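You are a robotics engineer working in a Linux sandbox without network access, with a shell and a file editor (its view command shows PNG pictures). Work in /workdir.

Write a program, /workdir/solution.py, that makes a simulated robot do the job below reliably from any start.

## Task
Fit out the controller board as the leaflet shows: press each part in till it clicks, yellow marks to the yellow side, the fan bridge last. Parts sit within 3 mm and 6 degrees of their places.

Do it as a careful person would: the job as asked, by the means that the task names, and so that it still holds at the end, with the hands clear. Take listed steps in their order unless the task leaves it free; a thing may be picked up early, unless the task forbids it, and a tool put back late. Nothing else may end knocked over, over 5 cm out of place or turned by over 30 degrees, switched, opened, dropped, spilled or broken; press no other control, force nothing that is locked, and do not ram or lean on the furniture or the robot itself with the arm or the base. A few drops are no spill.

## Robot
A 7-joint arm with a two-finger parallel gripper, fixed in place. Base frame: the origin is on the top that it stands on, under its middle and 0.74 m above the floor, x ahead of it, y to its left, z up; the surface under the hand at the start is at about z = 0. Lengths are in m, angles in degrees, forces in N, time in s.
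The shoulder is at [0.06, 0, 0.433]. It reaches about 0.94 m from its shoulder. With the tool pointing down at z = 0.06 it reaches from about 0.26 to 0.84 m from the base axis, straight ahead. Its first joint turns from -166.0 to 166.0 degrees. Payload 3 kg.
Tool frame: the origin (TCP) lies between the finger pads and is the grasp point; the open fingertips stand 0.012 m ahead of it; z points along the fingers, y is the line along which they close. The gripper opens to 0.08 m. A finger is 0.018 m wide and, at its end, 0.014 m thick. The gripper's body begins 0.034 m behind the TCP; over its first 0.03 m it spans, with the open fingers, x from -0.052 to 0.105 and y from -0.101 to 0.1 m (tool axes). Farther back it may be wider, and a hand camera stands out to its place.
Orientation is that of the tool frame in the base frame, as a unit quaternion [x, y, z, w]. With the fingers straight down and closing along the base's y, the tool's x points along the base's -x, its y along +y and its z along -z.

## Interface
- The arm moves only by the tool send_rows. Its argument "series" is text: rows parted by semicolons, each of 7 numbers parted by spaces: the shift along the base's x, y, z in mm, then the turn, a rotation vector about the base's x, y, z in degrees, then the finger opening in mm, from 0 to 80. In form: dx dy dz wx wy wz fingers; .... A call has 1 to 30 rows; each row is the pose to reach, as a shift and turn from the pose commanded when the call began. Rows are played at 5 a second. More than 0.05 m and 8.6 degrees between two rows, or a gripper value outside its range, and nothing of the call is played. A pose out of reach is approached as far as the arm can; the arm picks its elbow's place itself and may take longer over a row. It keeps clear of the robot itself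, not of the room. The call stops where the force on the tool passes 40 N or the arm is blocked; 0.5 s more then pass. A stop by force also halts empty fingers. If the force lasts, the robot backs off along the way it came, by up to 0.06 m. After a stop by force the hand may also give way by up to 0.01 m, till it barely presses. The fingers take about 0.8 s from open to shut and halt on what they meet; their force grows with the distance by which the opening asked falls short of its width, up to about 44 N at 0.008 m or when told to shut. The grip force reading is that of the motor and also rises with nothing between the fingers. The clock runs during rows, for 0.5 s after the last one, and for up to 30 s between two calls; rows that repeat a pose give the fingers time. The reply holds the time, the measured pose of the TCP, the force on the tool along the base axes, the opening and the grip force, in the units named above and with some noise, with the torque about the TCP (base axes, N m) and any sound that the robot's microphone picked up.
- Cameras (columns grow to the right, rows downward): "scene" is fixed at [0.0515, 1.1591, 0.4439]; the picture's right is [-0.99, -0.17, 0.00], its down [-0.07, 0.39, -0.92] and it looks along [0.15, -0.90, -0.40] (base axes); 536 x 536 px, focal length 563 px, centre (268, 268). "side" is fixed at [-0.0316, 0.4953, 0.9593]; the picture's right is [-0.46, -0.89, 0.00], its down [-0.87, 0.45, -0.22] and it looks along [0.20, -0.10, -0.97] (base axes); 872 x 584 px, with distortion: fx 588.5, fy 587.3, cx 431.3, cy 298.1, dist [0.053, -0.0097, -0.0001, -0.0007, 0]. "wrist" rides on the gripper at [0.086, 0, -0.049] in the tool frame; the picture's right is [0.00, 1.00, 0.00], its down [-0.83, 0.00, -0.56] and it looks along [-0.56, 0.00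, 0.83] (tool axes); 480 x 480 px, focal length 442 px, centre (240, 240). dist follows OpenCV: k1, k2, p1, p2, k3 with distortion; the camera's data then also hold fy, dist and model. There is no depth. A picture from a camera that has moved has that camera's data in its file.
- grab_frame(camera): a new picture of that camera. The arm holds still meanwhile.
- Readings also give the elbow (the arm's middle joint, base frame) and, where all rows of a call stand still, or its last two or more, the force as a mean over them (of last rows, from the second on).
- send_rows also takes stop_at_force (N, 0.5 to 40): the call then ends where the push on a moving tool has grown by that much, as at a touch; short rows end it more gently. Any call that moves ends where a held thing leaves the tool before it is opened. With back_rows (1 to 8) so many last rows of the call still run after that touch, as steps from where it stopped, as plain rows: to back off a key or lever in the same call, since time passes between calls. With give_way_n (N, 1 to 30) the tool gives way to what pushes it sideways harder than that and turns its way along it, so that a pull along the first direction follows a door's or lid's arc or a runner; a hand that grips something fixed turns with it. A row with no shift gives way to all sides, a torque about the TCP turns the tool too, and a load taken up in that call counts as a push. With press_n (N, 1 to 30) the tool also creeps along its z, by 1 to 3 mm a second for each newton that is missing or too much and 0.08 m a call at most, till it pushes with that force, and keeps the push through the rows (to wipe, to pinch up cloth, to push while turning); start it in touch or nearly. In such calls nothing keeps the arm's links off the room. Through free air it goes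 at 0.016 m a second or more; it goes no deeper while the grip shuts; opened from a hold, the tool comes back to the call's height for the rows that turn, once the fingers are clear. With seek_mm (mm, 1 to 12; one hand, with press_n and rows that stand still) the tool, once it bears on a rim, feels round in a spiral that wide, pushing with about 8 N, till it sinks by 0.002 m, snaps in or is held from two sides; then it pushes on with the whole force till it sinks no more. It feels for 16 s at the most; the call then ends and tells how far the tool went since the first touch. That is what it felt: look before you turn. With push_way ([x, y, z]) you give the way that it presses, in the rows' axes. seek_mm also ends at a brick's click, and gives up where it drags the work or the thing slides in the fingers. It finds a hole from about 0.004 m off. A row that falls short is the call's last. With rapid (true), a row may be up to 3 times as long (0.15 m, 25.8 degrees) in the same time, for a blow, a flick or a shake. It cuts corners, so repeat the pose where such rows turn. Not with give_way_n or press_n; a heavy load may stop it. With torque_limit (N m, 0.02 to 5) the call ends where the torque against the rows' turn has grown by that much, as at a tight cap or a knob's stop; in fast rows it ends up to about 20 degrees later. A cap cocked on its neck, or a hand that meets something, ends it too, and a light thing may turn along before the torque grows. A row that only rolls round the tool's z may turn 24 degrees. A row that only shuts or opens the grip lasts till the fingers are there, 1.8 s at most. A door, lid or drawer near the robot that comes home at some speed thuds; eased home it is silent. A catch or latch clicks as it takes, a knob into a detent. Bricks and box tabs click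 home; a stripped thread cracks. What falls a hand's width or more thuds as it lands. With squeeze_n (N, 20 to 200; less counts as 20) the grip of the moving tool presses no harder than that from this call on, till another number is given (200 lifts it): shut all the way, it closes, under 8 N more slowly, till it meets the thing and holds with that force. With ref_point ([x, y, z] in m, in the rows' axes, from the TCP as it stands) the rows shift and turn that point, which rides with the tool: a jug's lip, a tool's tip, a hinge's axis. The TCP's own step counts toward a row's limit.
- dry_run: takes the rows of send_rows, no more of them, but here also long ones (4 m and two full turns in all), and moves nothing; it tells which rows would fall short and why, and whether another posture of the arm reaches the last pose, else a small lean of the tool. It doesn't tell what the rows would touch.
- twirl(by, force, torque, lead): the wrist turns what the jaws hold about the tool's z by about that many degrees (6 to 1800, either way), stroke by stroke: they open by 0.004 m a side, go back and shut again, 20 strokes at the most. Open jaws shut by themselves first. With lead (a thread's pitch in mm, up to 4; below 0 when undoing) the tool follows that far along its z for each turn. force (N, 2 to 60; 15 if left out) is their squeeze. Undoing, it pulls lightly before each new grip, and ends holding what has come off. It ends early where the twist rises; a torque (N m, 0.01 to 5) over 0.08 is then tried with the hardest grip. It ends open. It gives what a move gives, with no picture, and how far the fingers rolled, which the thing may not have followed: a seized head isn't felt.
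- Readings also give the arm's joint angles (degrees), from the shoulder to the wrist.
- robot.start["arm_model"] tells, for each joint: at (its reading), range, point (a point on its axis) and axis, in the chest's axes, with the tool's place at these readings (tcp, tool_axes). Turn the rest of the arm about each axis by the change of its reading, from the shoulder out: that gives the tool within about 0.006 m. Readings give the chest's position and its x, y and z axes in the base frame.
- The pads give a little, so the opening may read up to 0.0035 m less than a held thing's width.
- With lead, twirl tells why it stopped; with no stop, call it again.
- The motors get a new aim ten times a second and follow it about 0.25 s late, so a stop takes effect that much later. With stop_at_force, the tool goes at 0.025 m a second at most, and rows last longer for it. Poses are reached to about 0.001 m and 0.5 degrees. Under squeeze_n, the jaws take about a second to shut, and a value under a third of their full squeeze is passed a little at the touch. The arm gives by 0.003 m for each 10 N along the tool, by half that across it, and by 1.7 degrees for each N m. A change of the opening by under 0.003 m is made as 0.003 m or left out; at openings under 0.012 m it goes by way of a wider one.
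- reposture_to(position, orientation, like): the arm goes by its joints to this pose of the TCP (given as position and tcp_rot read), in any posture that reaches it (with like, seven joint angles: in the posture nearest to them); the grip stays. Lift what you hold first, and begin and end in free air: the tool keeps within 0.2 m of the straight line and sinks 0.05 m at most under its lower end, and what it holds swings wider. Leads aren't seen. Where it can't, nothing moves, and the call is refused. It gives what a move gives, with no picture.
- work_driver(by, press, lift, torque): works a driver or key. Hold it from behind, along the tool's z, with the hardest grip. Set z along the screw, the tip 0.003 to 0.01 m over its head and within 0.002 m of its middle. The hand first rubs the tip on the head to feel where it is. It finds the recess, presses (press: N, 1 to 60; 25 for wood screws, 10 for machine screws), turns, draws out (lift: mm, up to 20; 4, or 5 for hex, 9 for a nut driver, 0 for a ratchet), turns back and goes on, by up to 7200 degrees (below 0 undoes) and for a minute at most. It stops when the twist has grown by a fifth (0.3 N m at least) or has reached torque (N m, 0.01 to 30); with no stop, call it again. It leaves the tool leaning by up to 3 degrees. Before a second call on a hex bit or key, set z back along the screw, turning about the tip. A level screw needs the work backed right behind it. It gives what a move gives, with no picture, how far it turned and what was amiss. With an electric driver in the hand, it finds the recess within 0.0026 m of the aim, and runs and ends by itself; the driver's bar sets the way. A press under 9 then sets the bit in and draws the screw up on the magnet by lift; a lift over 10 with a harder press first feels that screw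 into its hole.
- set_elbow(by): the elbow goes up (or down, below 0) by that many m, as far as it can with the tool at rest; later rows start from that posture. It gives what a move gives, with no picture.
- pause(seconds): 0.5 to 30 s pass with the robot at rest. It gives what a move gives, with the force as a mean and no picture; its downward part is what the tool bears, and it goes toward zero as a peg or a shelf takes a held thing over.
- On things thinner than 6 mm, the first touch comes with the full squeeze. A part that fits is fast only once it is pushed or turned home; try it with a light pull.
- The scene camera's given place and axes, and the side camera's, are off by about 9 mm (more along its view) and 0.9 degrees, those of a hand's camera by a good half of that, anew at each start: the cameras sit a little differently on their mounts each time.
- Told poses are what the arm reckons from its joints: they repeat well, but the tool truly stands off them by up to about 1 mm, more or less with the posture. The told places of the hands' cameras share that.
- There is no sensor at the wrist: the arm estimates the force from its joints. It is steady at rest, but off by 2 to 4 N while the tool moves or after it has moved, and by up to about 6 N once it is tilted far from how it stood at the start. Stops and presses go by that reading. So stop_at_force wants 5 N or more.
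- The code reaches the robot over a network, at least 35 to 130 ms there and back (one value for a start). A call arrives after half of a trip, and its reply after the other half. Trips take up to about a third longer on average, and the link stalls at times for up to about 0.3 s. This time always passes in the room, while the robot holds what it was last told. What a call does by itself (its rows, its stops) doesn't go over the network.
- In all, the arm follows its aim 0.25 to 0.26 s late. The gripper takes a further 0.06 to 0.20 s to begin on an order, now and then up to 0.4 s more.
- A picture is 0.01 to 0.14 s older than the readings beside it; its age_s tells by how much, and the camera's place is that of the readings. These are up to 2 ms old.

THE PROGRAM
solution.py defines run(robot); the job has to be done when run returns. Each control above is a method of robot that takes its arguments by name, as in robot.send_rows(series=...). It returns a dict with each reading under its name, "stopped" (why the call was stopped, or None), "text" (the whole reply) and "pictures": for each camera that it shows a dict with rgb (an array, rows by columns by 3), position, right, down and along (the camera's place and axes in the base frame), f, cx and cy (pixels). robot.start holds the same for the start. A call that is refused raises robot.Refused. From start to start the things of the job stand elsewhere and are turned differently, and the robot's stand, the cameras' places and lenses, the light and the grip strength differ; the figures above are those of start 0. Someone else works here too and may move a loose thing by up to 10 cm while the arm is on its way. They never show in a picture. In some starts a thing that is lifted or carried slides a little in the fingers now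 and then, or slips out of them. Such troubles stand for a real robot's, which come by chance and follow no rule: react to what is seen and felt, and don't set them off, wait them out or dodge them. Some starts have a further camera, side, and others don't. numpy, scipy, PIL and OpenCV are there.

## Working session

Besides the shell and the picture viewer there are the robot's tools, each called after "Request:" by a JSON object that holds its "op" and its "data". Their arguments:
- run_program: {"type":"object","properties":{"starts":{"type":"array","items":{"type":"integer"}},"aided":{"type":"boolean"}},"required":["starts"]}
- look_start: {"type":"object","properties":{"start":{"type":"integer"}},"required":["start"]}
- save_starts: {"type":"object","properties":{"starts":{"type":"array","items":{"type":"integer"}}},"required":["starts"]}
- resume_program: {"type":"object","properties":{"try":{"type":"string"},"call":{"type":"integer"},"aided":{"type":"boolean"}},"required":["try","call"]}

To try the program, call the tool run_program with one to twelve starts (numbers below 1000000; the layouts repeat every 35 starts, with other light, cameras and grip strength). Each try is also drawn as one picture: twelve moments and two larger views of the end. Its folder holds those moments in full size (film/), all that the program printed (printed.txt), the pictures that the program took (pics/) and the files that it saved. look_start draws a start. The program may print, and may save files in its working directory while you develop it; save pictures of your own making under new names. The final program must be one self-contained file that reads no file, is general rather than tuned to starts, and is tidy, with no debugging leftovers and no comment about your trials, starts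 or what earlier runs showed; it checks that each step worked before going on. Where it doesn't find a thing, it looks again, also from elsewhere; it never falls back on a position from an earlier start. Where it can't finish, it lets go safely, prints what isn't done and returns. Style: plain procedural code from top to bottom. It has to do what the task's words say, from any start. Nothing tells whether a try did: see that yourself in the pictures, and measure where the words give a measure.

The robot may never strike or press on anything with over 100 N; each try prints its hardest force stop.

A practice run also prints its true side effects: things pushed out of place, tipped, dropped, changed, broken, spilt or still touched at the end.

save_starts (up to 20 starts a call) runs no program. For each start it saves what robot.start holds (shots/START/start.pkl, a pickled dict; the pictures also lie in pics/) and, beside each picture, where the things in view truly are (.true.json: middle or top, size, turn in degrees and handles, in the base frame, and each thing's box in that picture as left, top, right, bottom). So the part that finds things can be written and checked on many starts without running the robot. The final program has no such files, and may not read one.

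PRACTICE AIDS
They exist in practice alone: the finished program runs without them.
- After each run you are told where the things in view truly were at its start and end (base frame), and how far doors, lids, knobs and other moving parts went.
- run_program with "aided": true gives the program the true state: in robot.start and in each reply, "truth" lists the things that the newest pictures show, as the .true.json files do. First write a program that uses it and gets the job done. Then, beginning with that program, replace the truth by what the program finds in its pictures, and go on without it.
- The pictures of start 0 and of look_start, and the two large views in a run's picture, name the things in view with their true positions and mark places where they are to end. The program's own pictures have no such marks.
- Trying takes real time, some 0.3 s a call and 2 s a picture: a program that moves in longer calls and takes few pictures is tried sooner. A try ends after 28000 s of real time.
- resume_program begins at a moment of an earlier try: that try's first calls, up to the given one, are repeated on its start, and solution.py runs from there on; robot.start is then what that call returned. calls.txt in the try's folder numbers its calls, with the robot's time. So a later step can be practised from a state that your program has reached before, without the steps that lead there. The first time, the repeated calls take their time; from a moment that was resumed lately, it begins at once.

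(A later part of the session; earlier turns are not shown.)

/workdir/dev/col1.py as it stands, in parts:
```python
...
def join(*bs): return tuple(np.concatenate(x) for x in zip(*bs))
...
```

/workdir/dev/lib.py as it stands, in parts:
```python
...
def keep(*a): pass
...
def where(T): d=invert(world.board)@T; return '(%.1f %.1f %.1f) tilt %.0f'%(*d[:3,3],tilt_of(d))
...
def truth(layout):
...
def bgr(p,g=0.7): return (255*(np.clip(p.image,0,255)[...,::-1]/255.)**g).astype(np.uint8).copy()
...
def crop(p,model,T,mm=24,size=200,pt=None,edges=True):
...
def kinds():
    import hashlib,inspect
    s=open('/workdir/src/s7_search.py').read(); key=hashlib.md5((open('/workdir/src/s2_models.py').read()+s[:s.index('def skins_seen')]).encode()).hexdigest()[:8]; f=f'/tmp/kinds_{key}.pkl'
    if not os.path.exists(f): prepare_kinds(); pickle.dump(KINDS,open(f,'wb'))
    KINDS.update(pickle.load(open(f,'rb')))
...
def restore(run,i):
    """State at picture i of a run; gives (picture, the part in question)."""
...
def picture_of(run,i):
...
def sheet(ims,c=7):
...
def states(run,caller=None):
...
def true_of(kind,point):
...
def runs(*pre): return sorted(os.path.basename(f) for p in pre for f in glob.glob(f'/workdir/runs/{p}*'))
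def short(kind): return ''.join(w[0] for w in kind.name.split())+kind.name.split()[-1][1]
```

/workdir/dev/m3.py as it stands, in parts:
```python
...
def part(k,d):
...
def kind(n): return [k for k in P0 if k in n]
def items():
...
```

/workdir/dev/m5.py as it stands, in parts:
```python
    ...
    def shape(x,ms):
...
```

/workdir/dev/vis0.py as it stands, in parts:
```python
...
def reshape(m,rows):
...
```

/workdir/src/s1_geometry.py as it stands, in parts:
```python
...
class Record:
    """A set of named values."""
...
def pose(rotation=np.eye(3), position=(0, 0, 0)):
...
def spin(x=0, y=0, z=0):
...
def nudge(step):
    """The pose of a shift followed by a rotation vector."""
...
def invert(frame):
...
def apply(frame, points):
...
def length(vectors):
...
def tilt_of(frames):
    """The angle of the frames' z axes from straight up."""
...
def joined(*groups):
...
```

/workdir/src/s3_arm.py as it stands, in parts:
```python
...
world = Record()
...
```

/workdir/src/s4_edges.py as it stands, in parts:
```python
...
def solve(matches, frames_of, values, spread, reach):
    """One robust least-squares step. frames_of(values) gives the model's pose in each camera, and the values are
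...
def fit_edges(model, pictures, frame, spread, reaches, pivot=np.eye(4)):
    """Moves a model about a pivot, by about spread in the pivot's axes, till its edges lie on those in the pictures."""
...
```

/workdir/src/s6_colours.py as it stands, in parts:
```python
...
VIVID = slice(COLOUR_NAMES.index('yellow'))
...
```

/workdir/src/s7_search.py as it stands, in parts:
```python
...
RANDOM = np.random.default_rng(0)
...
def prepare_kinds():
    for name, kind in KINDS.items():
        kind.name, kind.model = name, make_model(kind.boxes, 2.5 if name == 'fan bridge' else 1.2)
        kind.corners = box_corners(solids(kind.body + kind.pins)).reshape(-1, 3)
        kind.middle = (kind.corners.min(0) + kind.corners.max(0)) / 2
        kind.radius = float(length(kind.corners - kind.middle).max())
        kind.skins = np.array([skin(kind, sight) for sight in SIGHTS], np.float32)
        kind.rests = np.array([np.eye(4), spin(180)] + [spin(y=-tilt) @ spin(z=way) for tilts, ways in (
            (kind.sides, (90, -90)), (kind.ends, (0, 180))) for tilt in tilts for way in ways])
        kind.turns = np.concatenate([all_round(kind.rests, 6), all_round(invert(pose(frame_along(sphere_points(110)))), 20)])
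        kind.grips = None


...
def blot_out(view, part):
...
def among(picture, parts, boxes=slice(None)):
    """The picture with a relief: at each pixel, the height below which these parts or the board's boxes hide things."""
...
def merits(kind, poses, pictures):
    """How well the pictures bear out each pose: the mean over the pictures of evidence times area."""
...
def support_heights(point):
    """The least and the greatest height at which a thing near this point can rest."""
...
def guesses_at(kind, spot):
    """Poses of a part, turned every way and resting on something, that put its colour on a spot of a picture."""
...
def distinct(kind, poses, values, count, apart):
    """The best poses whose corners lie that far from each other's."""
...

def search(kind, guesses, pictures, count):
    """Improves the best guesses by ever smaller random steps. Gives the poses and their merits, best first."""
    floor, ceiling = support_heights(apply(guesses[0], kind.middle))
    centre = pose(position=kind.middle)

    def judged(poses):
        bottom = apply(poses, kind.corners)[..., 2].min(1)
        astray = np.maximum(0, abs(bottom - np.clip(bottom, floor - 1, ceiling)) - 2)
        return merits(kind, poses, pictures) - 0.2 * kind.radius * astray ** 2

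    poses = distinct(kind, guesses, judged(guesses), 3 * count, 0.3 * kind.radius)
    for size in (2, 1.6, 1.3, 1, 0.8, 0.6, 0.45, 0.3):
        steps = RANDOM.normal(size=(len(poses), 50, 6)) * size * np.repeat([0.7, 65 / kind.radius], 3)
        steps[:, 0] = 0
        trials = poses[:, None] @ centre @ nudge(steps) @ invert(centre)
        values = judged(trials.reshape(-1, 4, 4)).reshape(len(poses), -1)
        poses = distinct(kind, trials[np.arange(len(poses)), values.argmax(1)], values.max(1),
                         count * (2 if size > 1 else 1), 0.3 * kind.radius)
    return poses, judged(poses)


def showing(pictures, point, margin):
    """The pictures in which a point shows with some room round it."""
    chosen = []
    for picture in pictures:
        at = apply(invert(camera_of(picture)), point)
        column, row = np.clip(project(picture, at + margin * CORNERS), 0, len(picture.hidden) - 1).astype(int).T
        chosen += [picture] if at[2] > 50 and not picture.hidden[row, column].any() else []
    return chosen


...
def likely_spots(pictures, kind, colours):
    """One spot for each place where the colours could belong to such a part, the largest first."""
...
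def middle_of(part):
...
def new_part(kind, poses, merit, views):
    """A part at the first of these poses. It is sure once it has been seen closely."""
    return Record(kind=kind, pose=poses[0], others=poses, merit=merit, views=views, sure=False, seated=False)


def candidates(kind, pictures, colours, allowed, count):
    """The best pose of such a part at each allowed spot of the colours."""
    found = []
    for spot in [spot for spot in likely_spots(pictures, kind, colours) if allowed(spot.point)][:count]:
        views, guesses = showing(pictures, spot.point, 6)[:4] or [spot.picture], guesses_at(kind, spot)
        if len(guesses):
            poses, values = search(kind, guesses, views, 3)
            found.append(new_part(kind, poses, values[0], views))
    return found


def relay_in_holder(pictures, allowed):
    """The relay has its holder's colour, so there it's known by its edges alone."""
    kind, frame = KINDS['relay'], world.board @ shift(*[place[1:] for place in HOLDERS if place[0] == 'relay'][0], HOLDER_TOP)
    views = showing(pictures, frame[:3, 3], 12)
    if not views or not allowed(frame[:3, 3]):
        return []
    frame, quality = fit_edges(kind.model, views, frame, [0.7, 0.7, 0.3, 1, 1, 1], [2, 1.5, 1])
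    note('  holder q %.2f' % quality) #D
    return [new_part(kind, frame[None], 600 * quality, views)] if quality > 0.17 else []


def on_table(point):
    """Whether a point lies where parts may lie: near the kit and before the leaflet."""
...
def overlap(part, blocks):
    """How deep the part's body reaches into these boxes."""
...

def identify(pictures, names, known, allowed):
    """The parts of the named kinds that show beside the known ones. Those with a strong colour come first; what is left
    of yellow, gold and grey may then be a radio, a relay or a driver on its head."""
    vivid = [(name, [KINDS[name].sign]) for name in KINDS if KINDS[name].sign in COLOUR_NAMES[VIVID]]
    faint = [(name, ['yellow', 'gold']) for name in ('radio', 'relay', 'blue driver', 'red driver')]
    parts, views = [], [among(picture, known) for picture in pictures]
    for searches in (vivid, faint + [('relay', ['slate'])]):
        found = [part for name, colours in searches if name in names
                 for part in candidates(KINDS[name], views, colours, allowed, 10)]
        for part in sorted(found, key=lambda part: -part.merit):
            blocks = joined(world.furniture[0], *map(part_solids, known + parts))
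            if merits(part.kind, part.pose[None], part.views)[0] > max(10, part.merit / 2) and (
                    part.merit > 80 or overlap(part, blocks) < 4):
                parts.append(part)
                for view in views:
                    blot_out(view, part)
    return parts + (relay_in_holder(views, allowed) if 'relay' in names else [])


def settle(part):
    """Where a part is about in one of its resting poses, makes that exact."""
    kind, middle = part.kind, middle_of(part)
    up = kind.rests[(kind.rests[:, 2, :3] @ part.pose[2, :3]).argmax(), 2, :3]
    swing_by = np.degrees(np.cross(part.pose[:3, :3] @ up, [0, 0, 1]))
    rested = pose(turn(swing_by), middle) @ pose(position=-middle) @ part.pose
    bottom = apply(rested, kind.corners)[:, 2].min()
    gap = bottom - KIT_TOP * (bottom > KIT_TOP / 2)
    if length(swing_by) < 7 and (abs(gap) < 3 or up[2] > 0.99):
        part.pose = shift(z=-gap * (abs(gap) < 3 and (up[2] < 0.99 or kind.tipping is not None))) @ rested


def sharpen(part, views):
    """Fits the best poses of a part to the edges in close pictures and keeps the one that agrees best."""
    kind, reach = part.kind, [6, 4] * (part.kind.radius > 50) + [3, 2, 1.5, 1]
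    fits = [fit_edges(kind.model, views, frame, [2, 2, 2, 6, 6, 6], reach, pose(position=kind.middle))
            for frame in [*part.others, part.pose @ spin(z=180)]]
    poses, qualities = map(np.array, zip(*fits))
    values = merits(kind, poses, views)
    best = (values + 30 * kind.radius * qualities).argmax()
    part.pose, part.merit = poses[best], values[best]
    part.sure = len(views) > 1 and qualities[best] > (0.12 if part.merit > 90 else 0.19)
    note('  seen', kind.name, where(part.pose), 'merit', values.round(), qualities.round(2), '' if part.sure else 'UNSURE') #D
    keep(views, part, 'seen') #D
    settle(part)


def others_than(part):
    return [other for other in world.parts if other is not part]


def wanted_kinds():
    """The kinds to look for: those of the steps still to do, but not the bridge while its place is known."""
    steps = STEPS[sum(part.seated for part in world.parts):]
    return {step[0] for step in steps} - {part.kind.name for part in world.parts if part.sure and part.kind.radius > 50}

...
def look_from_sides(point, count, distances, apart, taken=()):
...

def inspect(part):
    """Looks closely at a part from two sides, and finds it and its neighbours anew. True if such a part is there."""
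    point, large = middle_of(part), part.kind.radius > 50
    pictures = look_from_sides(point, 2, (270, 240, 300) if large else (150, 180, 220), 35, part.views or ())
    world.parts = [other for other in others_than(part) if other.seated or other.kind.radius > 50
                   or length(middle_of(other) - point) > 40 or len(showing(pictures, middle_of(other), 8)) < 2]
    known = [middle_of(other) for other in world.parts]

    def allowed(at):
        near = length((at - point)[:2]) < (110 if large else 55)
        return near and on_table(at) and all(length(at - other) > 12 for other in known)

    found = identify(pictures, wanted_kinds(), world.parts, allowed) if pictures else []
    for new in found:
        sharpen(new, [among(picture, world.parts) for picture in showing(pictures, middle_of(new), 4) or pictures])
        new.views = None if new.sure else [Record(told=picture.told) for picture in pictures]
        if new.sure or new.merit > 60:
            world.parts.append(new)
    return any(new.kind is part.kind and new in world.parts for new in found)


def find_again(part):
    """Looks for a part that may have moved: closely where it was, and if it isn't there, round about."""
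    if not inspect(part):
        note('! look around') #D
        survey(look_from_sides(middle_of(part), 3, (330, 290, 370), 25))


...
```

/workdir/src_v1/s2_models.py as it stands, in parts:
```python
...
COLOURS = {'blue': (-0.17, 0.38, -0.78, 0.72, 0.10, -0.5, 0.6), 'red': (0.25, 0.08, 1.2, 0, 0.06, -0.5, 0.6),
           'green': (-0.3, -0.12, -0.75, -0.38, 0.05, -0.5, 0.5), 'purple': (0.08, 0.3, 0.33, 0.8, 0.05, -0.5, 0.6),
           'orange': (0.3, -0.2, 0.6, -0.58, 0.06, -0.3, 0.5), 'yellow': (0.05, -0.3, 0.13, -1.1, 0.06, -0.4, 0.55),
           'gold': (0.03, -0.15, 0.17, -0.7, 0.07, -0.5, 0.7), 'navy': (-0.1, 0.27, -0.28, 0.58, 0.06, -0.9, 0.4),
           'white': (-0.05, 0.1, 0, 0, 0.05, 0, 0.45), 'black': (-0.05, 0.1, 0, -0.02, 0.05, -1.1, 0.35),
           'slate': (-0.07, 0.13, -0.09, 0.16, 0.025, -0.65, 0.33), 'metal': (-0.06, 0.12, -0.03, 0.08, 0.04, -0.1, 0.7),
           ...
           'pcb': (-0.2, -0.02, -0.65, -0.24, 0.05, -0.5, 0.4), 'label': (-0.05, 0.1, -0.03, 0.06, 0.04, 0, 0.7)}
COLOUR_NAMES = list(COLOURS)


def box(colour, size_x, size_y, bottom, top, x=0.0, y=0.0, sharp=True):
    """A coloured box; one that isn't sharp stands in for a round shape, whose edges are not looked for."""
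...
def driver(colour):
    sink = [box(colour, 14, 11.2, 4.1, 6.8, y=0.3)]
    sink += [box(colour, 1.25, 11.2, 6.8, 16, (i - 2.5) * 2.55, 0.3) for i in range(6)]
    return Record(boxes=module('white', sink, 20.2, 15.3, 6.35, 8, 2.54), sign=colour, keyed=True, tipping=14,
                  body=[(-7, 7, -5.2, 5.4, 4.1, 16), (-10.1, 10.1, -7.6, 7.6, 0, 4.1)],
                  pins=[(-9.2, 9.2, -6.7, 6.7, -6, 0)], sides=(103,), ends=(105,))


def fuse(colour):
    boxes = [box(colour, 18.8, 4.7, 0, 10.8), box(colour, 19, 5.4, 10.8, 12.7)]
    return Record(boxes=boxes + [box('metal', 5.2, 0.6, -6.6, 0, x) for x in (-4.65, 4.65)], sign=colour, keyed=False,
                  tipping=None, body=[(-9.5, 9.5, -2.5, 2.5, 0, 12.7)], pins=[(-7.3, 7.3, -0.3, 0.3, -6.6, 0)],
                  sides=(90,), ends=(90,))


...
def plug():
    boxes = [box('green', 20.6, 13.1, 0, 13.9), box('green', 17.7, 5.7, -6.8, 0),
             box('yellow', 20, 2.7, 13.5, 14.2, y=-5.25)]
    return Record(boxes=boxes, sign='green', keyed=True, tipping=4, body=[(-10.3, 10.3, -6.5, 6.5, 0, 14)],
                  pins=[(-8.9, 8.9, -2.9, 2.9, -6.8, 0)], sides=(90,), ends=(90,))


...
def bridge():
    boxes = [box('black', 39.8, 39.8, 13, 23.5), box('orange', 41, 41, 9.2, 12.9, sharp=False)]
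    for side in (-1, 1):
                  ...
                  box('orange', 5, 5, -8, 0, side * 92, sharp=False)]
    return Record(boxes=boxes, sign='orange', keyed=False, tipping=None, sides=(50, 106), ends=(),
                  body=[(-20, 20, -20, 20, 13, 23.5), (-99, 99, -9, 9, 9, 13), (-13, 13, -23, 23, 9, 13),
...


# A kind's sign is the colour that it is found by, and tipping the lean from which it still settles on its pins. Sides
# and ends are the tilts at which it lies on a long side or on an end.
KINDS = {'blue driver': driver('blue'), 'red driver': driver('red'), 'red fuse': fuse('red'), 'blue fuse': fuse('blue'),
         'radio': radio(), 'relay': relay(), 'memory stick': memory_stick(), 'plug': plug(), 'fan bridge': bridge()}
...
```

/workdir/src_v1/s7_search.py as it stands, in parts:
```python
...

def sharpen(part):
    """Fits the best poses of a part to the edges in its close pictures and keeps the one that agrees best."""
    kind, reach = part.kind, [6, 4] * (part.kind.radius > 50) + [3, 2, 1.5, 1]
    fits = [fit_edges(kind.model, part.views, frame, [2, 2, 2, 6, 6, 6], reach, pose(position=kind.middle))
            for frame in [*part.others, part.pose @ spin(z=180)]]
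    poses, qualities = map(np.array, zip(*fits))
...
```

```bash
cd /workdir; python - <<'E'
import re
s=open('src/s7_search.py').read()
old=s[s.index('def inspect(part):'):s.index('def find_again(part):')]
new='''def recognise(pictures, point, reach):
    """Finds the parts round a point anew in close pictures, and gives those found."""
    world.parts = [other for other in world.parts if other.seated or other.kind.radius > 50
                   or length(middle_of(other) - point) > 40 or len(showing(pictures, middle_of(other), 8)) < 2]
    known = [middle_of(other) for other in world.parts]

    def allowed(at):
        return length((at - point)[:2]) < reach and on_table(at) and all(length(at - other) > 12 for other in known)

    found = identify(pictures, wanted_kinds(), world.parts, allowed) if pictures else []
    for new in found:
        sharpen(new, [among(picture, world.parts) for picture in showing(pictures, middle_of(new), 4) or pictures])
        new.views = None if new.sure else [Record(told=picture.told) for picture in pictures]
        if new.sure or new.merit > 60:
            world.parts.append(new)
    return [new for new in found if new in world.parts]


def inspect(part):
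    """Looks closely at a part from two sides, and finds it and its neighbours anew. True if such a part is there."""
    point, large = middle_of(part), part.kind.radius > 50
    pictures = look_from_sides(point, 2, (270, 240, 300) if large else (150, 180, 220), 35, part.views or ())
    world.parts = others_than(part)
    return any(new.kind is part.kind for new in recognise(pictures, point, 110 if large else 55))


'''
s=s.replace(old,new); open('src/s7_search.py','w').write(s)
E
cat > dev/t19.py <<'E'
"""inspection pairs against truth: t19.py RUNPREFIX... [-v] ; or RUN:N"""
from lib import *
import multiprocessing as mp
kinds(); V='-v' in sys.argv
def note(*a):
    if V: print(*a)
import lib; lib.note=note
def pairs(run):
    S=dict(states(run)); out=[]
    for n in sorted(S):
        if n<11 or S[n]['caller']!='look_at' or S[n-1]['caller']!='look_at' or not S[n]['truth'] or (out and out[-1][1]==n-1): continue
        a,b=S[n-1]['told'],S[n]['told']; M=[np.eye(3)-np.outer(t[:3,2],t[:3,2]) for t in (a,b)]
        if a[:3,2]@b[:3,2]>0.97: continue
        pt=np.linalg.solve(M[0]+M[1],M[0]@a[:3,3]+M[1]@b[:3,3])
        if length(M[0]@(pt-a[:3,3]))<2.5 and length(pt-a[:3,3])<230 and length(pt-b[:3,3])<230: out.append((run,n,pt))
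    return out
def one(job):
    run,n,pt=job; p,_=restore(run,n); P=[picture_of(run,n-1),p]; t0=time.time()
    me=[q for q in world.parts if length(middle_of(q)-pt)<4 and not q.seated]; world.parts=[q for q in world.parts if q not in me[:1]]
    found=recognise(P,pt,55); res=[]; used=[]
    for t in world.truth:
        k=[k for k in KINDS.values() if all(w in t['name'] for w in k.name.split())]
        if not k or k[0].radius>50: continue
        k=k[0]; c=1000*np.array(t['centre'])
        if length(c-pt)>30 or k.name not in wanted_kinds() or any(q.seated and length(middle_of(q)-c)<5 for q in world.parts): continue
        f=[q for q in found if length(middle_of(q)-c)<9]
        if not f: res.append(('miss',short(k),t['tilt'])); continue
        f=f[0]; used.append(f); e=length(middle_of(f)-c); dt=tilt_of(f.pose)-t['tilt']
        yaw=np.degrees(np.arctan2(f.pose[1,0],f.pose[0,0])); dy=(yaw-t['yaw']+180)%360-180 if k.keyed else (yaw-t['yaw']+90)%180-90
        if abs(f.pose[2,0])>0.8: dy=0
        st='kind' if f.kind is not k else 'unsure' if not f.sure else 'bad' if e>2.8 or abs(dt)>5 or abs(dy)>6 else 'ok'
        res.append((st,short(k),t['tilt'],short(f.kind),round(e,1),round(dt),round(dy)))
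    for f in found:
        if f not in used and f.sure and not any(all(w in t['name'] for w in f.kind.name.split()) and length(1000*np.array(t['centre'])-middle_of(f))<9 for t in world.truth): res.append(('false',short(f.kind)))
    if V: sheet([crop(q,f.kind.model,f.pose,size=300) for f in found for q in P]+[cv2.resize(bgr(q),(300,300)) for q in P],4)
    return run,n,res,time.time()-t0
if __name__=='__main__':
    jobs=[]
    for a in sys.argv[1:]:
        if ':' in a: jobs+=[j for j in pairs(a.split(':')[0]) if j[1]==int(a.split(':')[1])]
        elif a[0]!='-': jobs+=[j for r in runs(a) for j in pairs(r)]
    R=list(map(one,jobs)) if V else mp.Pool(2).map(one,jobs)
    import collections
    for run,n,res,t in R:
        b=[' '.join(map(str,r)) for r in res if r[0]!='ok' or V]
        if b: print('%s:%d'%(run,n),'; '.join(b))
    print(collections.Counter(r[0] for x in R for r in x[2]),'%.1fs each'%np.mean([x[3] for x in R]))
E
cd dev; export OMP_NUM_THREADS=1 OPENBLAS_NUM_THREADS=1; time python t19.py 025
```

```text
025_start0:35 bad bdr 0 bdr 1.2 8 -6
025_start0:91 bad mst 90 mst 2.8 -7 0
025_start0:137 bad pl 0 pl 2.8 13 1
025_start0:146 bad pl 90 pl 1.3 0 -180
025_start13:11 bad bdr 103 bdr 2.1 -11 0
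025_start13:18 miss bdr 140
025_start13:30 bad bdr 0 bdr 0.8 9 -1
025_start13:42 bad bdr 103 bdr 3.0 3 -4
025_start13:76 bad bdr 94 bdr 0.8 9 1
025_start2:38 bad rdr 92 rdr 1.9 -19 -1
025_start2:44 bad re 0 re 3.7 0 -1
025_start2:56 bad bdr 19 bdr 2.8 -19 7
025_start2:74 bad re 0 re 3.7 0 0
025_start2:82 bad re 0 re 3.8 0 1
025_start2:97 false rfu
025_start2:100 false rfu
025_start2:103 false rfu
025_start2:106 false rfu
025_start2:109 false rfu
025_start2:112 false rfu
025_start2:130 bad bfu 90 bfu 6.2 -44 15
025_start2:132 bad bfu 90 bfu 6.4 -33 5
025_start2:134 bad bfu 90 bfu 6.6 -28 0
025_start2:136 bad bfu 90 bfu 6.3 -33 1
025_start2:163 bad pl 0 pl 3.3 14 -1
Counter({'ok': 97, 'bad': 18, 'false': 6, 'miss': 1}) 0.8s each
real	0m52.672s
user	1m34.734s
sys	0m6.122s
```

```bash
cd /workdir; python - <<'E'
s=open('src/s7_search.py').read()

old=s[s.index('def search(kind'):s.index('def showing(')]
new='''def unrest(kind, poses):
    """The angle between each pose and the nearest in which such a part can rest."""
    return np.degrees(np.arccos(np.minimum(1, (poses[..., 2, :3] @ kind.rests[:, 2, :3].T).max(-1))))


def search(kind, guesses, pictures, count, leaning):
    """Improves the best guesses by ever smaller random steps, which change their lean only if that is asked for. Gives
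    the poses and their merits, best first."""
    floor, ceiling = support_heights(apply(guesses[0], kind.middle))
    scale = np.repeat([0.7, 65 / kind.radius], 3) * [1, 1, 1, leaning, leaning, 1]

    def judged(poses):
        bottom = apply(poses, kind.corners)[..., 2].min(1)
        astray = np.maximum(0, abs(bottom - np.clip(bottom, floor - 1, ceiling)) - 2)
        return merits(kind, poses, pictures) - 0.2 * kind.radius * astray ** 2

    poses = distinct(kind, guesses, judged(guesses), 3 * count, 0.3 * kind.radius)
    for size in (2, 1.6, 1.3, 1, 0.8, 0.6, 0.45, 0.3):
        steps = RANDOM.normal(size=(len(poses), 50, 6)) * size * scale
        steps[:, 0] = 0
        centres = pose(position=apply(poses, kind.middle))
        trials = centres[:, None] @ nudge(steps) @ (invert(centres) @ poses)[:, None]
        values = judged(trials.reshape(-1, 4, 4)).reshape(len(poses), -1)
        poses = distinct(kind, trials[np.arange(len(poses)), values.argmax(1)], values.max(1),
                         count * (2 if size > 1 else 1), 0.3 * kind.radius)
    return poses, judged(poses)


'''
s=s.replace(old,new)

old=s[s.index('def candidates('):s.index('def relay_in_holder(')]
new='''def candidates(kind, pictures, colours, allowed):
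    """The best poses of such a part, resting or leaning, at each allowed spot of the colours."""
    found = []
    for spot in [spot for spot in likely_spots(pictures, kind, colours) if allowed(spot.point)][:10]:
        views, guesses = showing(pictures, spot.point, 6)[:4] or [spot.picture], guesses_at(kind, spot)
        resting = guesses[unrest(kind, guesses) < 1]
        if len(resting):
            poses, values = joined(search(kind, resting, views, 3, False), search(kind, guesses, views, 2, True))
            found.append(new_part(kind, poses[np.argsort(-values)], values.max(), views))
    return found


'''
s=s.replace(old,new)
s=s.replace("candidates(KINDS[name], views, colours, allowed, 10)","candidates(KINDS[name], views, colours, allowed)")
old=s[s.index('def sharpen('):s.index('def others_than(')]
new='''def sharpen(part, views):
    """Fits the best poses of a part to the edges in close pictures and keeps the one that agrees best."""
    kind, reach = part.kind, [6, 4] * (part.kind.radius > 50) + [3, 2, 1.5, 1]

    def fitted(frames):
        fits = [fit_edges(kind.model, views, frame, [2, 2, 2, *[SP if unrest(kind, frame) < 1 else 6] * 2, 6], reach,
                          invert(frame) @ pose(position=apply(frame, kind.middle))) for frame in frames]
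        poses, qualities = map(np.array, zip(*fits))
        values = merits(kind, poses, views)
        return poses, qualities, values, values + kind.radius * (QW * qualities + BO * (unrest(kind, poses) < 4))

    first = fitted(part.others)
    poses, qualities, values, scores = joined(first, fitted(first[0][[first[3].argmax()]] @ spin(z=180)))
    best = scores.argmax()
    part.pose, part.merit = poses[best], values[best]
    part.sure = len(views) > 1 and qualities[best] > (0.12 if part.merit > 90 else 0.19)
    note('  seen', kind.name, where(part.pose), 'merit', values.round(), qualities.round(2), tilt_of(poses).round(), '' if part.sure else 'UNSURE') #D
    keep(views, part, 'seen') #D
    settle(part)


import os; SP,QW,BO=eval(os.environ.get('PAR','1,30,1.5'))
'''
s=s.replace(old,new)
open('src/s7_search.py','w').write(s)
E
cd dev; export OMP_NUM_THREADS=1 OPENBLAS_NUM_THREADS=1; time python t19.py 025;  PAR=0.3,45,2 python t19.py 025
```

```text
025_start0:146 bad pl 90 pl 1.2 0 -180
025_start13:11 bad bdr 103 bdr 2.2 0 180
025_start13:18 miss bdr 140
025_start13:72 bad bdr 94 bdr 1.8 8 0
025_start13:76 bad bdr 94 bdr 1.7 9 2
025_start2:38 bad rdr 92 rdr 2.5 11 -1
025_start2:44 bad re 0 re 3.7 0 -1
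025_start2:56 bad bdr 19 bdr 1.3 11 -1
025_start2:61 bad rdr 103 rdr 3.1 0 -1
025_start2:74 bad re 0 re 3.7 0 0
025_start2:100 false rfu
025_start2:103 false rfu
025_start2:106 false rfu
025_start2:109 false rfu
025_start2:112 false rfu
025_start2:163 bad pl 0 pl 3.3 14 0
Counter({'ok': 105, 'bad': 10, 'false': 5, 'miss': 1}) 1.1s each
025_start0:146 bad pl 90 pl 1.2 0 -180
025_start13:18 miss bdr 140
025_start13:72 bad bdr 94 bdr 1.8 9 0
025_start13:76 bad bdr 94 bdr 1.6 9 3
025_start2:38 bad rdr 92 rdr 2.6 11 -1
025_start2:44 unsure re 0 re 5.1 0 4
025_start2:56 bad bdr 19 bdr 1.3 11 0
025_start2:69 kind rdr 20 rfu 6.1 34 179
025_start2:74 bad re 0 re 3.7 0 0
025_start2:97 false rfu
025_start2:100 false rfu
025_start2:103 false rfu
025_start2:106 false rfu
025_start2:109 false rfu
025_start2:112 false rfu
025_start2:163 bad pl 0 pl 3.1 9 -1
Counter({'ok': 106, 'bad': 7, 'false': 6, 'miss': 1, 'unsure': 1, 'kind': 1}) 1.2s each
real	1m11.676s
user	2m8.260s
sys	0m6.757s
```

```bash
cd /workdir/dev; python - <<'E'
from lib import *
import collections
C=collections.defaultdict(list)
for l in range(35):
    for t in truth(l):
        if t.kind: C[t.kind.split()[-1]].append(int(t.tilt))
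for k,v in C.items(): print(k,sorted(collections.Counter(v).items()))
E
export OMP_NUM_THREADS=1 OPENBLAS_NUM_THREADS=1; python t19.py 025_start13:76 -v; cp ../pics/a.png ../pics/b.png;  python t19.py 025_start2:100 -v; cp ../pics/a.png ../pics/c.png; python t19.py 025_start0:146 -v;cp ../pics/a.png ../pics/d.png; python t19.py 025_start2:163 -v; python - <<'E'
import cv2,numpy as np
cv2.imwrite('/workdir/pics/a.png',np.vstack([cv2.imread(f'/workdir/pics/{n}.png')[:300] for n in 'bcda']))
E
```

```text
driver [(0, 4), (62, 2), (64, 1), (92, 1), (94, 22), (102, 2), (103, 78), (105, 12), (107, 1), (110, 1), (126, 1), (180, 15)]
fuse [(0, 5), (90, 64), (113, 1)]
relay [(0, 4), (2, 1), (58, 1), (90, 28), (122, 1)]
radio [(0, 33), (8, 1), (14, 1)]
plug [(0, 4), (90, 65), (118, 1)]
stick [(0, 35)]
bridge [(0, 32), (4, 2), (180, 1)]
  seen blue driver (263.5 92.9 20.2) tilt 96 merit [327. 300. 250. 152. 144. 147.] [0.28 0.24 0.17 0.22 0.14 0.25] [ 96. 102. 104. 103. 105.  98.] 
  seen radio (234.3 80.5 18.4) tilt 1 merit [411. 426.  77.  30.  29.  95.] [0.22 0.21 0.06 0.05 0.06 0.16] [ 2.  1. 54. 90. 90.  1.] 
025_start13:76 bad bdr 94 bdr 0.9 9 1
Counter({'bad': 1}) 4.5s each
  seen red fuse (57.4 36.3 42.5) tilt 31 merit [148. 148. 127. 124.  94. 133.] [0.14 0.13 0.11 0.09 0.13 0.15] [31. 52. 90.  0.  0. 31.] 
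025_start2:100 false rfu
Counter({'false': 1}) 3.2s each
  seen plug (273.3 103.4 17.6) tilt 90 merit [527. 512. 513. 526. 431. 512.] [0.25 0.25 0.26 0.25 0.12 0.26] [90. 90. 90. 90. 90. 90.] 
025_start0:146 bad pl 90 pl 1.2 0 -180
Counter({'bad': 1}) 1.0s each
  seen plug (233.7 51.3 16.0) tilt 14 merit [166.  49. -23.  -4. -25. -49.] [0.22 0.18 0.1  0.07 0.07 0.19] [14. 90. 90. 90. 88. 11.] 
025_start2:163 bad pl 0 pl 3.2 14 -2
Counter({'bad': 1}) 1.0s each
```

View /workdir/pics/a.png

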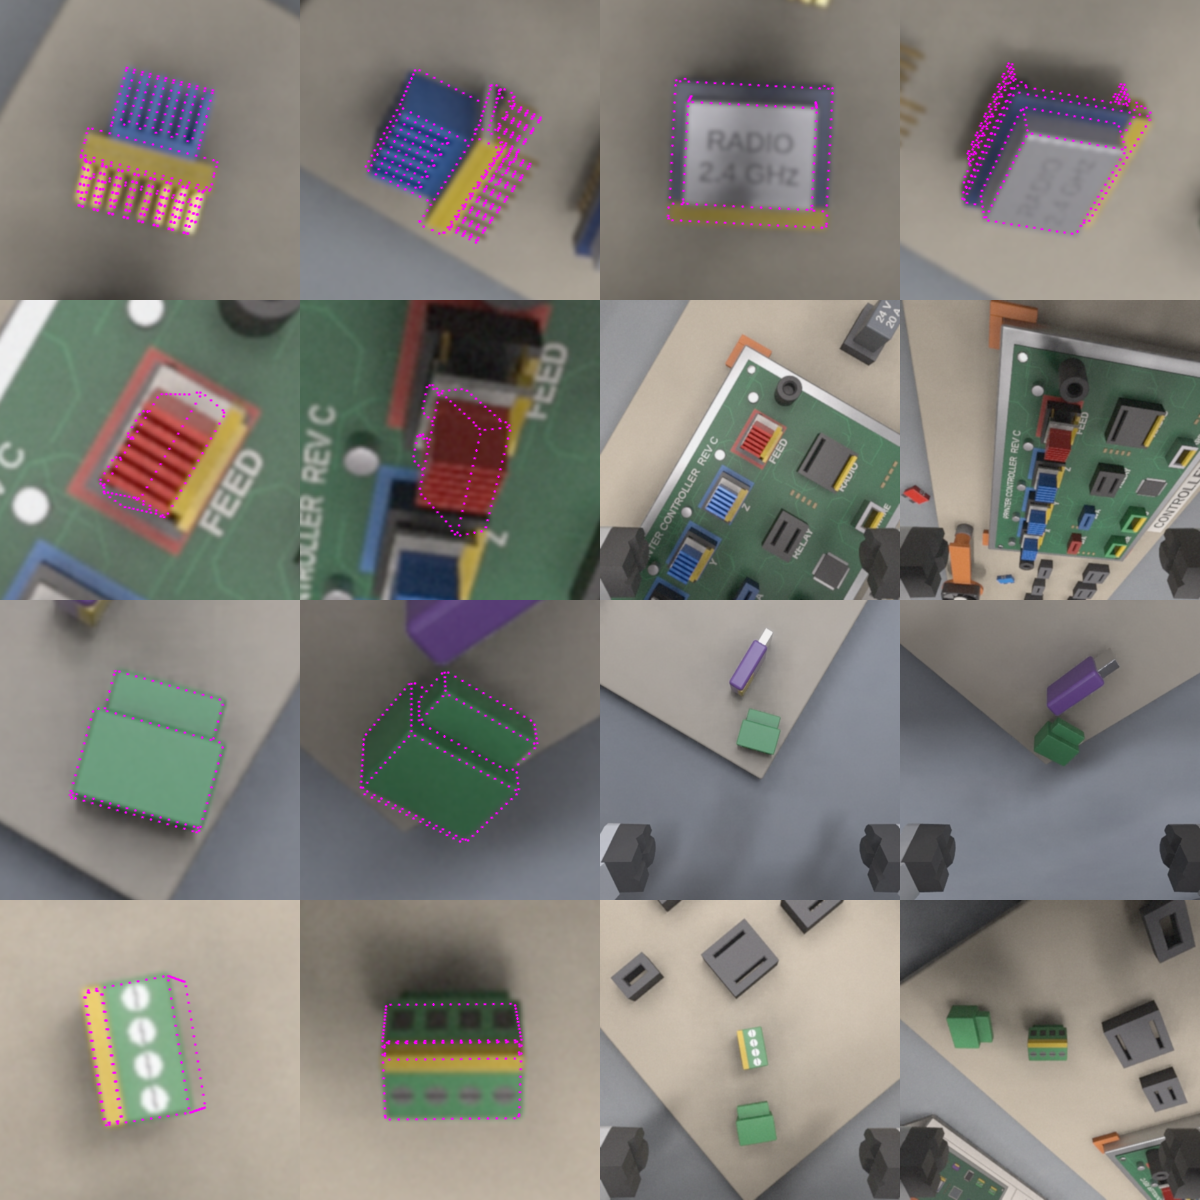

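```bash
cd /workdir; python - <<'E'
s=open('src/s2_models.py').read()
s=s.replace("sides=(103,), ends=(105,))","sides=(94, 103), ends=(105,))")
s=s.replace("""             box('yellow', 20, 2.7, 13.5, 14.2, y=-5.25)]
""","""             box('yellow', 20, 2.7, 13.5, 14.2, y=-5.25)]
    for x in (-7.6, -2.5, 2.5, 7.6):
        boxes += [box('white', 3.2, 3.2, 13.8, 13.95, x, 0.8, False), box('black', 3.2, 0.1, 3.4, 6.6, x, -6.55, False)]
""")
open('src/s2_models.py','w').write(s)

s=open('src/s7_search.py').read()
s=s.replace("return Record(kind=kind, pose=poses[0], others=poses, merit=merit, views=views, sure=False, seated=False)",
"return Record(kind=kind, pose=poses[0], others=poses, merit=merit, score=merit, views=views, sure=False,\n                  seated=False)")
old=s[s.index('def identify('):s.index('def settle(')]
new='''def identify(pictures, names, known, allowed, expected=None):
    """The parts of the named kinds that show beside the known ones. Those with a strong colour come first; what is left
    of yellow, gold and grey may then be a radio, a relay or a driver on its head. With an expected part, the pictures
    are close ones of it."""
    vivid = [(name, [KINDS[name].sign]) for name in KINDS if KINDS[name].sign in COLOUR_NAMES[VIVID]]
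    faint = [(name, ['yellow', 'gold']) for name in ('radio', 'relay', 'blue driver', 'red driver')]
    parts, views = [], [among(picture, known) for picture in pictures]
    for searches in (vivid, faint + [('relay', ['slate'])], []):
        found = [part for name, colours in searches if name in names
                 for part in candidates(KINDS[name], views, colours, allowed)]
        if not searches and 'relay' in names:
            found = relay_in_holder(views, allowed)
        if expected and searches is vivid and expected.kind.sign in COLOUR_NAMES[VIVID]:
            poses, values = search(expected.kind, expected.pose[None], views, 2, True)
            found.append(new_part(expected.kind, poses, values[0], views))
            found[-1].others = np.concatenate([poses, expected.pose[None]])
        found = [part for part in found if part.merit > 10]
        for part in found if expected else []:
            sharpen(part)
            part.score += 30 * (part.kind is expected.kind)
        for part in sorted(found, key=lambda part: -part.score):
            blocks = joined(world.furniture[0], *map(part_solids, known + parts))
            if not searches or merits(part.kind, part.pose[None], part.views)[0] > max(10, part.merit / 2) and (
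                    part.merit > 80 or overlap(part, blocks) < 4):
                parts.append(part)
                for view in views:
                    blot_out(view, part)
    return parts


'''
s=s.replace(old,new)
s=s.replace('''def sharpen(part, views):
    """Fits the best poses of a part to the edges in close pictures and keeps the one that agrees best."""
    kind, reach = part.kind, [6, 4] * (part.kind.radius > 50) + [3, 2, 1.5, 1]
''','''def sharpen(part):
    """Fits the best poses of a part to the edges in close pictures and keeps the one that agrees best."""
    kind, views, reach = part.kind, part.views, [6, 4] * (part.kind.radius > 50) + [3, 2, 1.5, 1]
''')
s=s.replace("part.pose, part.merit = poses[best], values[best]\n","part.pose, part.merit, part.score = poses[best], values[best], scores[best]\n")
s=s.replace("""    note('  seen', kind.name, where(part.pose), 'merit', values.round(), qualities.round(2), tilt_of(poses).round(), '' if part.sure else 'UNSURE') #D
    keep(views, part, 'seen') #D
""","""    part.says = 'merit', values[best].round(), qualities[best].round(2) #D
""")
old=s[s.index('def recognise('):s.index('def find_again(')]
new='''def recognise(pictures, part):
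    """Finds a part and its neighbours anew in close pictures, and gives those found."""
    point, reach = middle_of(part), 110 if part.kind.radius > 50 else 55
    world.parts = [other for other in others_than(part) if other.seated or other.kind.radius > 50
                   or length(middle_of(other) - point) > 40 or len(showing(pictures, middle_of(other), 8)) < 2]
    known = [middle_of(other) for other in world.parts]

    def allowed(at):
        return length((at - point)[:2]) < reach and on_table(at) and all(length(at - other) > 12 for other in known)

    found = identify(pictures, wanted_kinds(), world.parts, allowed, part) if pictures else []
    for new in found:
        note('  seen', new.kind.name, where(new.pose), *new.says, '' if new.sure else 'UNSURE') #D
        keep(new.views, new, 'seen') #D
        new.views = None if new.sure else [Record(told=picture.told) for picture in pictures]
        if new.sure or new.merit > 60:
            world.parts.append(new)
    return [new for new in found if new in world.parts]


def inspect(part):
    """Looks closely at a part from two sides. True if such a part is there."""
    distances = (270, 240, 300) if part.kind.radius > 50 else (150, 180, 220)
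    pictures = look_from_sides(middle_of(part), 2, distances, 35, part.views or ())
    return any(new.kind is part.kind for new in recognise(pictures, part))


'''
s=s.replace(old,new)
open('src/s7_search.py','w').write(s)
s=open('dev/t19.py').read()
s=s.replace("""me=[q for q in world.parts if length(middle_of(q)-pt)<4 and not q.seated]; world.parts=[q for q in world.parts if q not in me[:1]]
    found=recognise(P,pt,55)""","""me=[q for q in world.parts if length(middle_of(q)-pt)<4 and not q.seated]
    if not me: return run,n,[],0
    found=recognise(P,me[0])""")
open('dev/t19.py','w').write(s)
E
cd dev; export OMP_NUM_THREADS=1 OPENBLAS_NUM_THREADS=1; python -c "from lib import *; kinds()"; time python t19.py 025;  PAR=0.3,45,2 python t19.py 025
```

```text
025_start0:80 bad mst 103 mst 1.3 -8 0
025_start13:18 miss bdr 140
025_start13:42 bad bdr 103 bdr 1.7 -9 1
025_start2:11 bad bdr 103 bdr 1.7 -9 1
025_start2:14 bad bdr 103 bdr 1.4 -9 0
025_start2:44 bad re 0 re 3.7 0 -1
025_start2:48 kind bdr 180 rdr 0.3 0 1
025_start2:69 bad rdr 20 rdr 1.7 -5 0
025_start2:74 bad re 0 re 3.7 0 0
025_start2:97 false rfu
025_start2:100 false rfu
025_start2:103 false rfu
025_start2:106 false rfu
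025_start2:109 false rfu
025_start2:112 false rfu
Counter({'ok': 107, 'bad': 7, 'false': 6, 'miss': 1, 'kind': 1}) 1.8s each
025_start13:18 miss bdr 140
025_start13:42 bad bdr 103 bdr 1.7 -9 1
025_start2:11 bad bdr 103 bdr 1.7 -9 1
025_start2:14 bad bdr 103 bdr 1.4 -9 0
025_start2:44 bad re 0 re 3.7 0 -1
025_start2:48 kind bdr 180 rdr 0.4 0 0
025_start2:56 bad bdr 19 bdr 1.2 6 0
025_start2:69 bad rdr 20 rdr 2.7 -12 -1
025_start2:74 bad re 0 re 3.7 0 0
025_start2:97 false rfu
025_start2:100 false rfu
025_start2:103 false rfu
025_start2:106 false rfu
025_start2:109 false rfu
025_start2:112 false rfu
Counter({'ok': 107, 'bad': 7, 'false': 6, 'miss': 1, 'kind': 1}) 1.8s each
real	1m54.771s
user	3m24.115s
sys	0m9.081s
```

```bash
cd /workdir/dev; export OMP_NUM_THREADS=1 OPENBLAS_NUM_THREADS=1; python t19.py 025_start2:48 -v; cp ../pics/a.png ../pics/b.png;  python t19.py 025_start2:11 -v; cp ../pics/a.png ../pics/c.png; python t19.py 025_start13:18 -v;cp ../pics/a.png ../pics/d.png; python t19.py 025_start13:42 -v; python - <<'E'
import cv2,numpy as np
cv2.imwrite('/workdir/pics/a.png',np.vstack([cv2.resize(cv2.imread(f'/workdir/pics/{n}.png')[:300],None,fx=1,fy=1) if cv2.imread(f'/workdir/pics/{n}.png').shape[1]==1200 else np.pad(cv2.imread(f'/workdir/pics/{n}.png'),((0,0),(0,600),(0,0))) for n in 'bcda']))
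from lib import *
kinds(); import collections; C=collections.Counter()
for r in runs('025'):
    for i,st in states(r,'still_there'):
        _,part=None,[p for p in st['parts'] if p['this']][0]; world.truth=st['truth']; k=KINDS[part['kind']]
        if 'driver' in k.name:
            t=true_of(k,apply(part['pose'],k.middle))
            if t and 85<t['tilt']<110: C[(t['tilt'],round(part['pose'][2,1]),round(part['pose'][2,0]))]+=1
print(C)
E
```

```text
  seen red driver (-157.2 -109.4 16.1) tilt 180 merit 142.0 0.25 
025_start2:48 kind bdr 180 rdr 0.3 0 1
Counter({'kind': 1}) 1.2s each
  seen blue driver (-226.4 -88.6 20.9) tilt 103 merit 285.0 0.26 
025_start2:11 ok bdr 103 bdr 1.3 0 1
Counter({'ok': 1}) 2.5s each
025_start13:18 miss bdr 140
Counter({'miss': 1}) 7.6s each
  seen blue driver (-131.5 -97.0 19.4) tilt 94 merit 204.0 0.27 
025_start13:42 bad bdr 103 bdr 1.7 -9 1
Counter({'bad': 1}) 2.2s each
Counter({(103, 1, 0): 8, (105, 0, 1): 6, (94, -1, 0): 2, (92, 1, 0): 1})
```

View /workdir/pics/a.png

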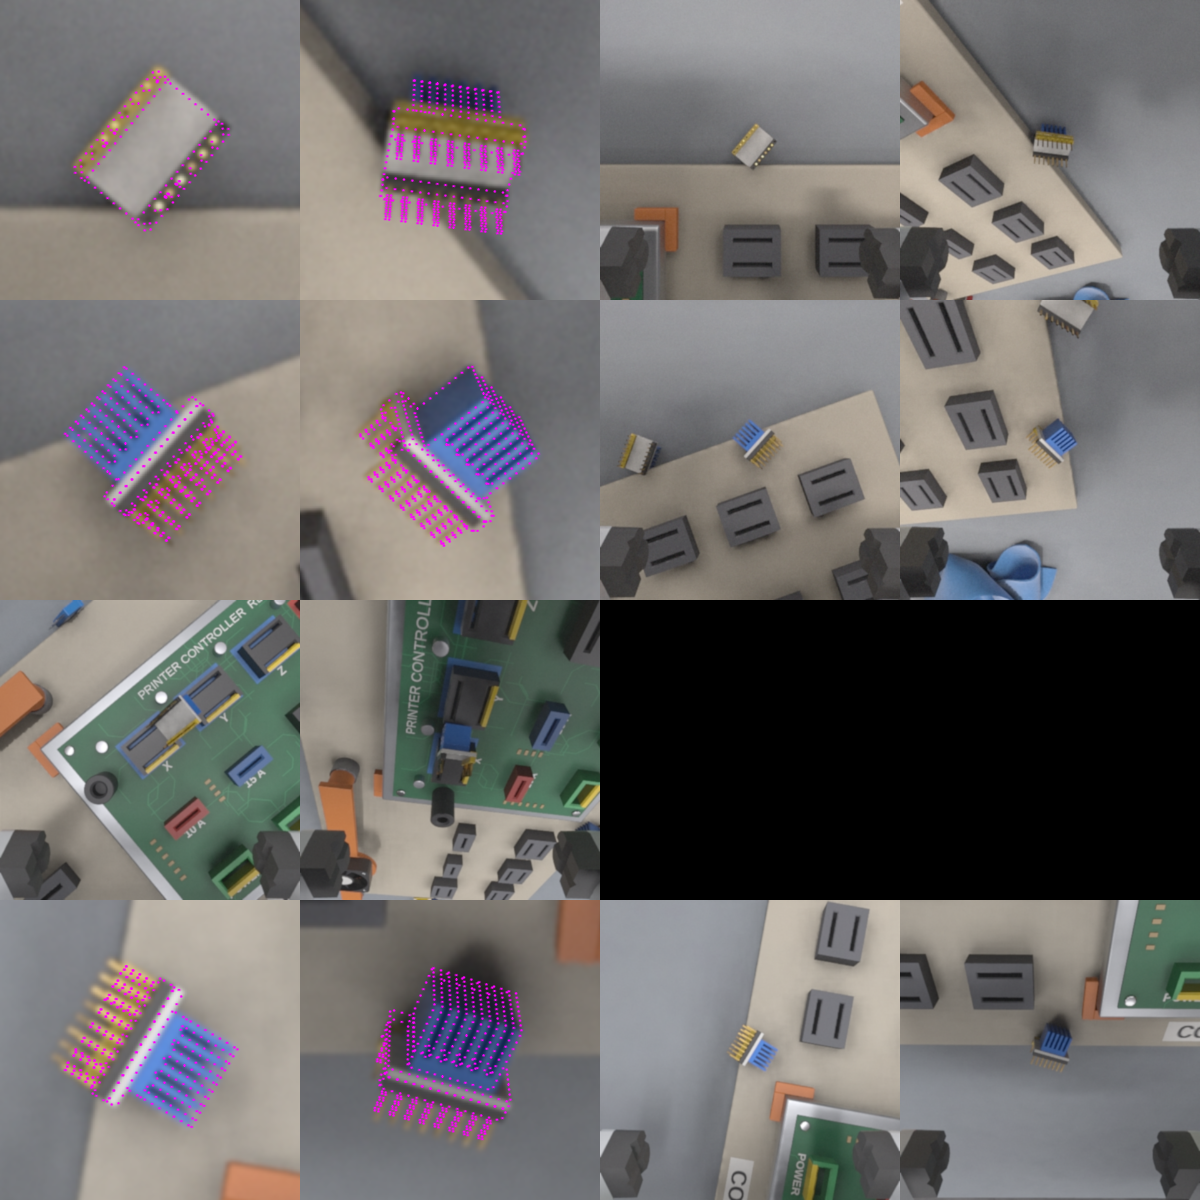

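```bash
cd /workdir; python - <<'E'
s=open('src/s2_models.py').read()
s=s.replace("sides=(94, 103), ends=(105,))","lying=[(94, 90), (103, 270), (105, 0), (105, 180)])")
s=s.replace("sides=(90,), ends=(90,)","lying=FLAT")
s=s.replace("sides=(50, 106), ends=(),","\n                  lying=[(50, 90), (50, 270), (106, 90), (106, 270)],")
s=s.replace("""# A kind's sign is the colour that it is found by, and tipping the lean from which it still settles on its pins. Sides
# and ends are the tilts at which it lies on a long side or on an end.""","""# A kind's sign is the colour that it is found by, and tipping the lean from which it still settles on its pins. Lying
# lists how it rests on its sides: by its tilt, and by its turn about its own z axis.""")
s=s.replace("COLOUR_NAMES = list(COLOURS)\n","COLOUR_NAMES = list(COLOURS)\nFLAT = [(90, 0), (90, 90), (90, 180), (90, 270)]\n")
open('src/s2_models.py','w').write(s)
s=open('src/s7_search.py').read()
s=s.replace("""[spin(y=-tilt) @ spin(z=way) for tilts, ways in (
            (kind.sides, (90, -90)), (kind.ends, (0, 180))) for tilt in tilts for way in ways])""","[spin(y=-tilt) @ spin(z=way) for tilt, way in kind.lying])")
s=s.replace("""            part.score += 30 * (part.kind is expected.kind)
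""","""            part.score += 30 * (part.kind is expected.kind)
            twins = [KINDS[name] for name in sorted(names) if KINDS[name].body == part.kind.body]
            part.kind = max(twins, key=lambda kind: merits(kind, part.pose[None], part.views)[0], default=part.kind)
            note('   cand', part.kind.name, where(part.pose), *part.says, part.score) #X
""")
open('src/s7_search.py','w').write(s)
E
cd dev; export OMP_NUM_THREADS=1 OPENBLAS_NUM_THREADS=1; python t19.py 025_start13:18 025_start2:48 025_start2:69 -v; python - <<'E'
from lib import *
kinds()
restore('025_start13',18)
for t in world.truth:
    if 'blue st' in t['name']: print(apply(invert(world.board),1000*np.array(t['centre'])),t)
E
```

```text
   cand blue driver (-65.9 31.2 19.3) tilt 105 merit 3.0 0.15 127.31373003767412
   cand blue driver (-15.8 32.2 22.6) tilt 105 merit 2.0 0.17 111.03061446015619
   cand blue fuse (-49.8 34.6 15.6) tilt 0 merit 27.0 0.18 123.72293849389571
   cand blue driver (-54.9 33.9 16.2) tilt 10 merit 15.0 0.08 83.88921659793616
   cand radio (-40.4 35.7 21.5) tilt 180 merit -2.0 0.12 84.17050683616425
   cand blue driver (-43.5 24.7 19.5) tilt 94 merit 9.0 0.12 117.59075319277723
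   cand blue driver (-47.6 32.2 17.7) tilt 0 merit -1.0 0.08 92.20368598080168
   cand blue driver (-69.1 31.1 22.5) tilt 105 merit 1.0 0.14 122.67769650869016
   cand blue driver (-43.1 24.7 19.5) tilt 94 merit 7.0 0.12 88.0240592650095
   cand blue driver (-157.2 -109.4 16.1) tilt 180 merit 141.0 0.26 315.46259694546853
  seen blue driver (-157.2 -109.4 16.1) tilt 180 merit 141.0 0.26 
   cand red driver (63.1 32.3 36.9) tilt 27 merit 177.0 0.24 320.5153280682856
   cand red driver (59.6 32.9 39.3) tilt 0 merit 139.0 0.21 293.5018338928432
   cand red fuse (52.3 37.8 44.6) tilt 90 merit 131.0 0.13 204.74531722007904
   cand red fuse (54.1 37.4 43.0) tilt 51 merit 133.0 0.18 205.9148314548684
   cand red driver (57.7 32.6 36.6) tilt 0 merit 151.0 0.24 294.37077087196315
  seen red driver (63.1 32.3 36.9) tilt 27 merit 177.0 0.24 
025_start13:18 miss bdr 140
025_start2:48 ok bdr 180 bdr 0.3 0 1
025_start2:69 bad rdr 20 rdr 1.5 7 0
Counter({'miss': 1, 'ok': 1, 'bad': 1}) 4.6s each
[-327.56   12.3     9.3 ] {'name': 'blue stepper driver', 'centre': [0.252, 0.798, 0.01], 'size': [0.02, 0.015, 0.022], 'yaw': -143.0, 'tilt': 105, 'foot_top_z': [-0.003, 0.022]}
[-130.61  -93.78   18.56] {'name': 'blue stepper driver', 'centre': [0.146, 0.601, 0.019], 'size': [0.02, 0.015, 0.022], 'yaw': 69.0, 'tilt': 103, 'foot_top_z': [0.009, 0.029]}
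[-42.59  34.19  40.66] {'name': 'blue stepper driver', 'centre': [0.274, 0.513, 0.041], 'size': [0.02, 0.015, 0.022], 'yaw': 90.0, 'tilt': 140, 'foot_top_z': [0.026, 0.056]}
```

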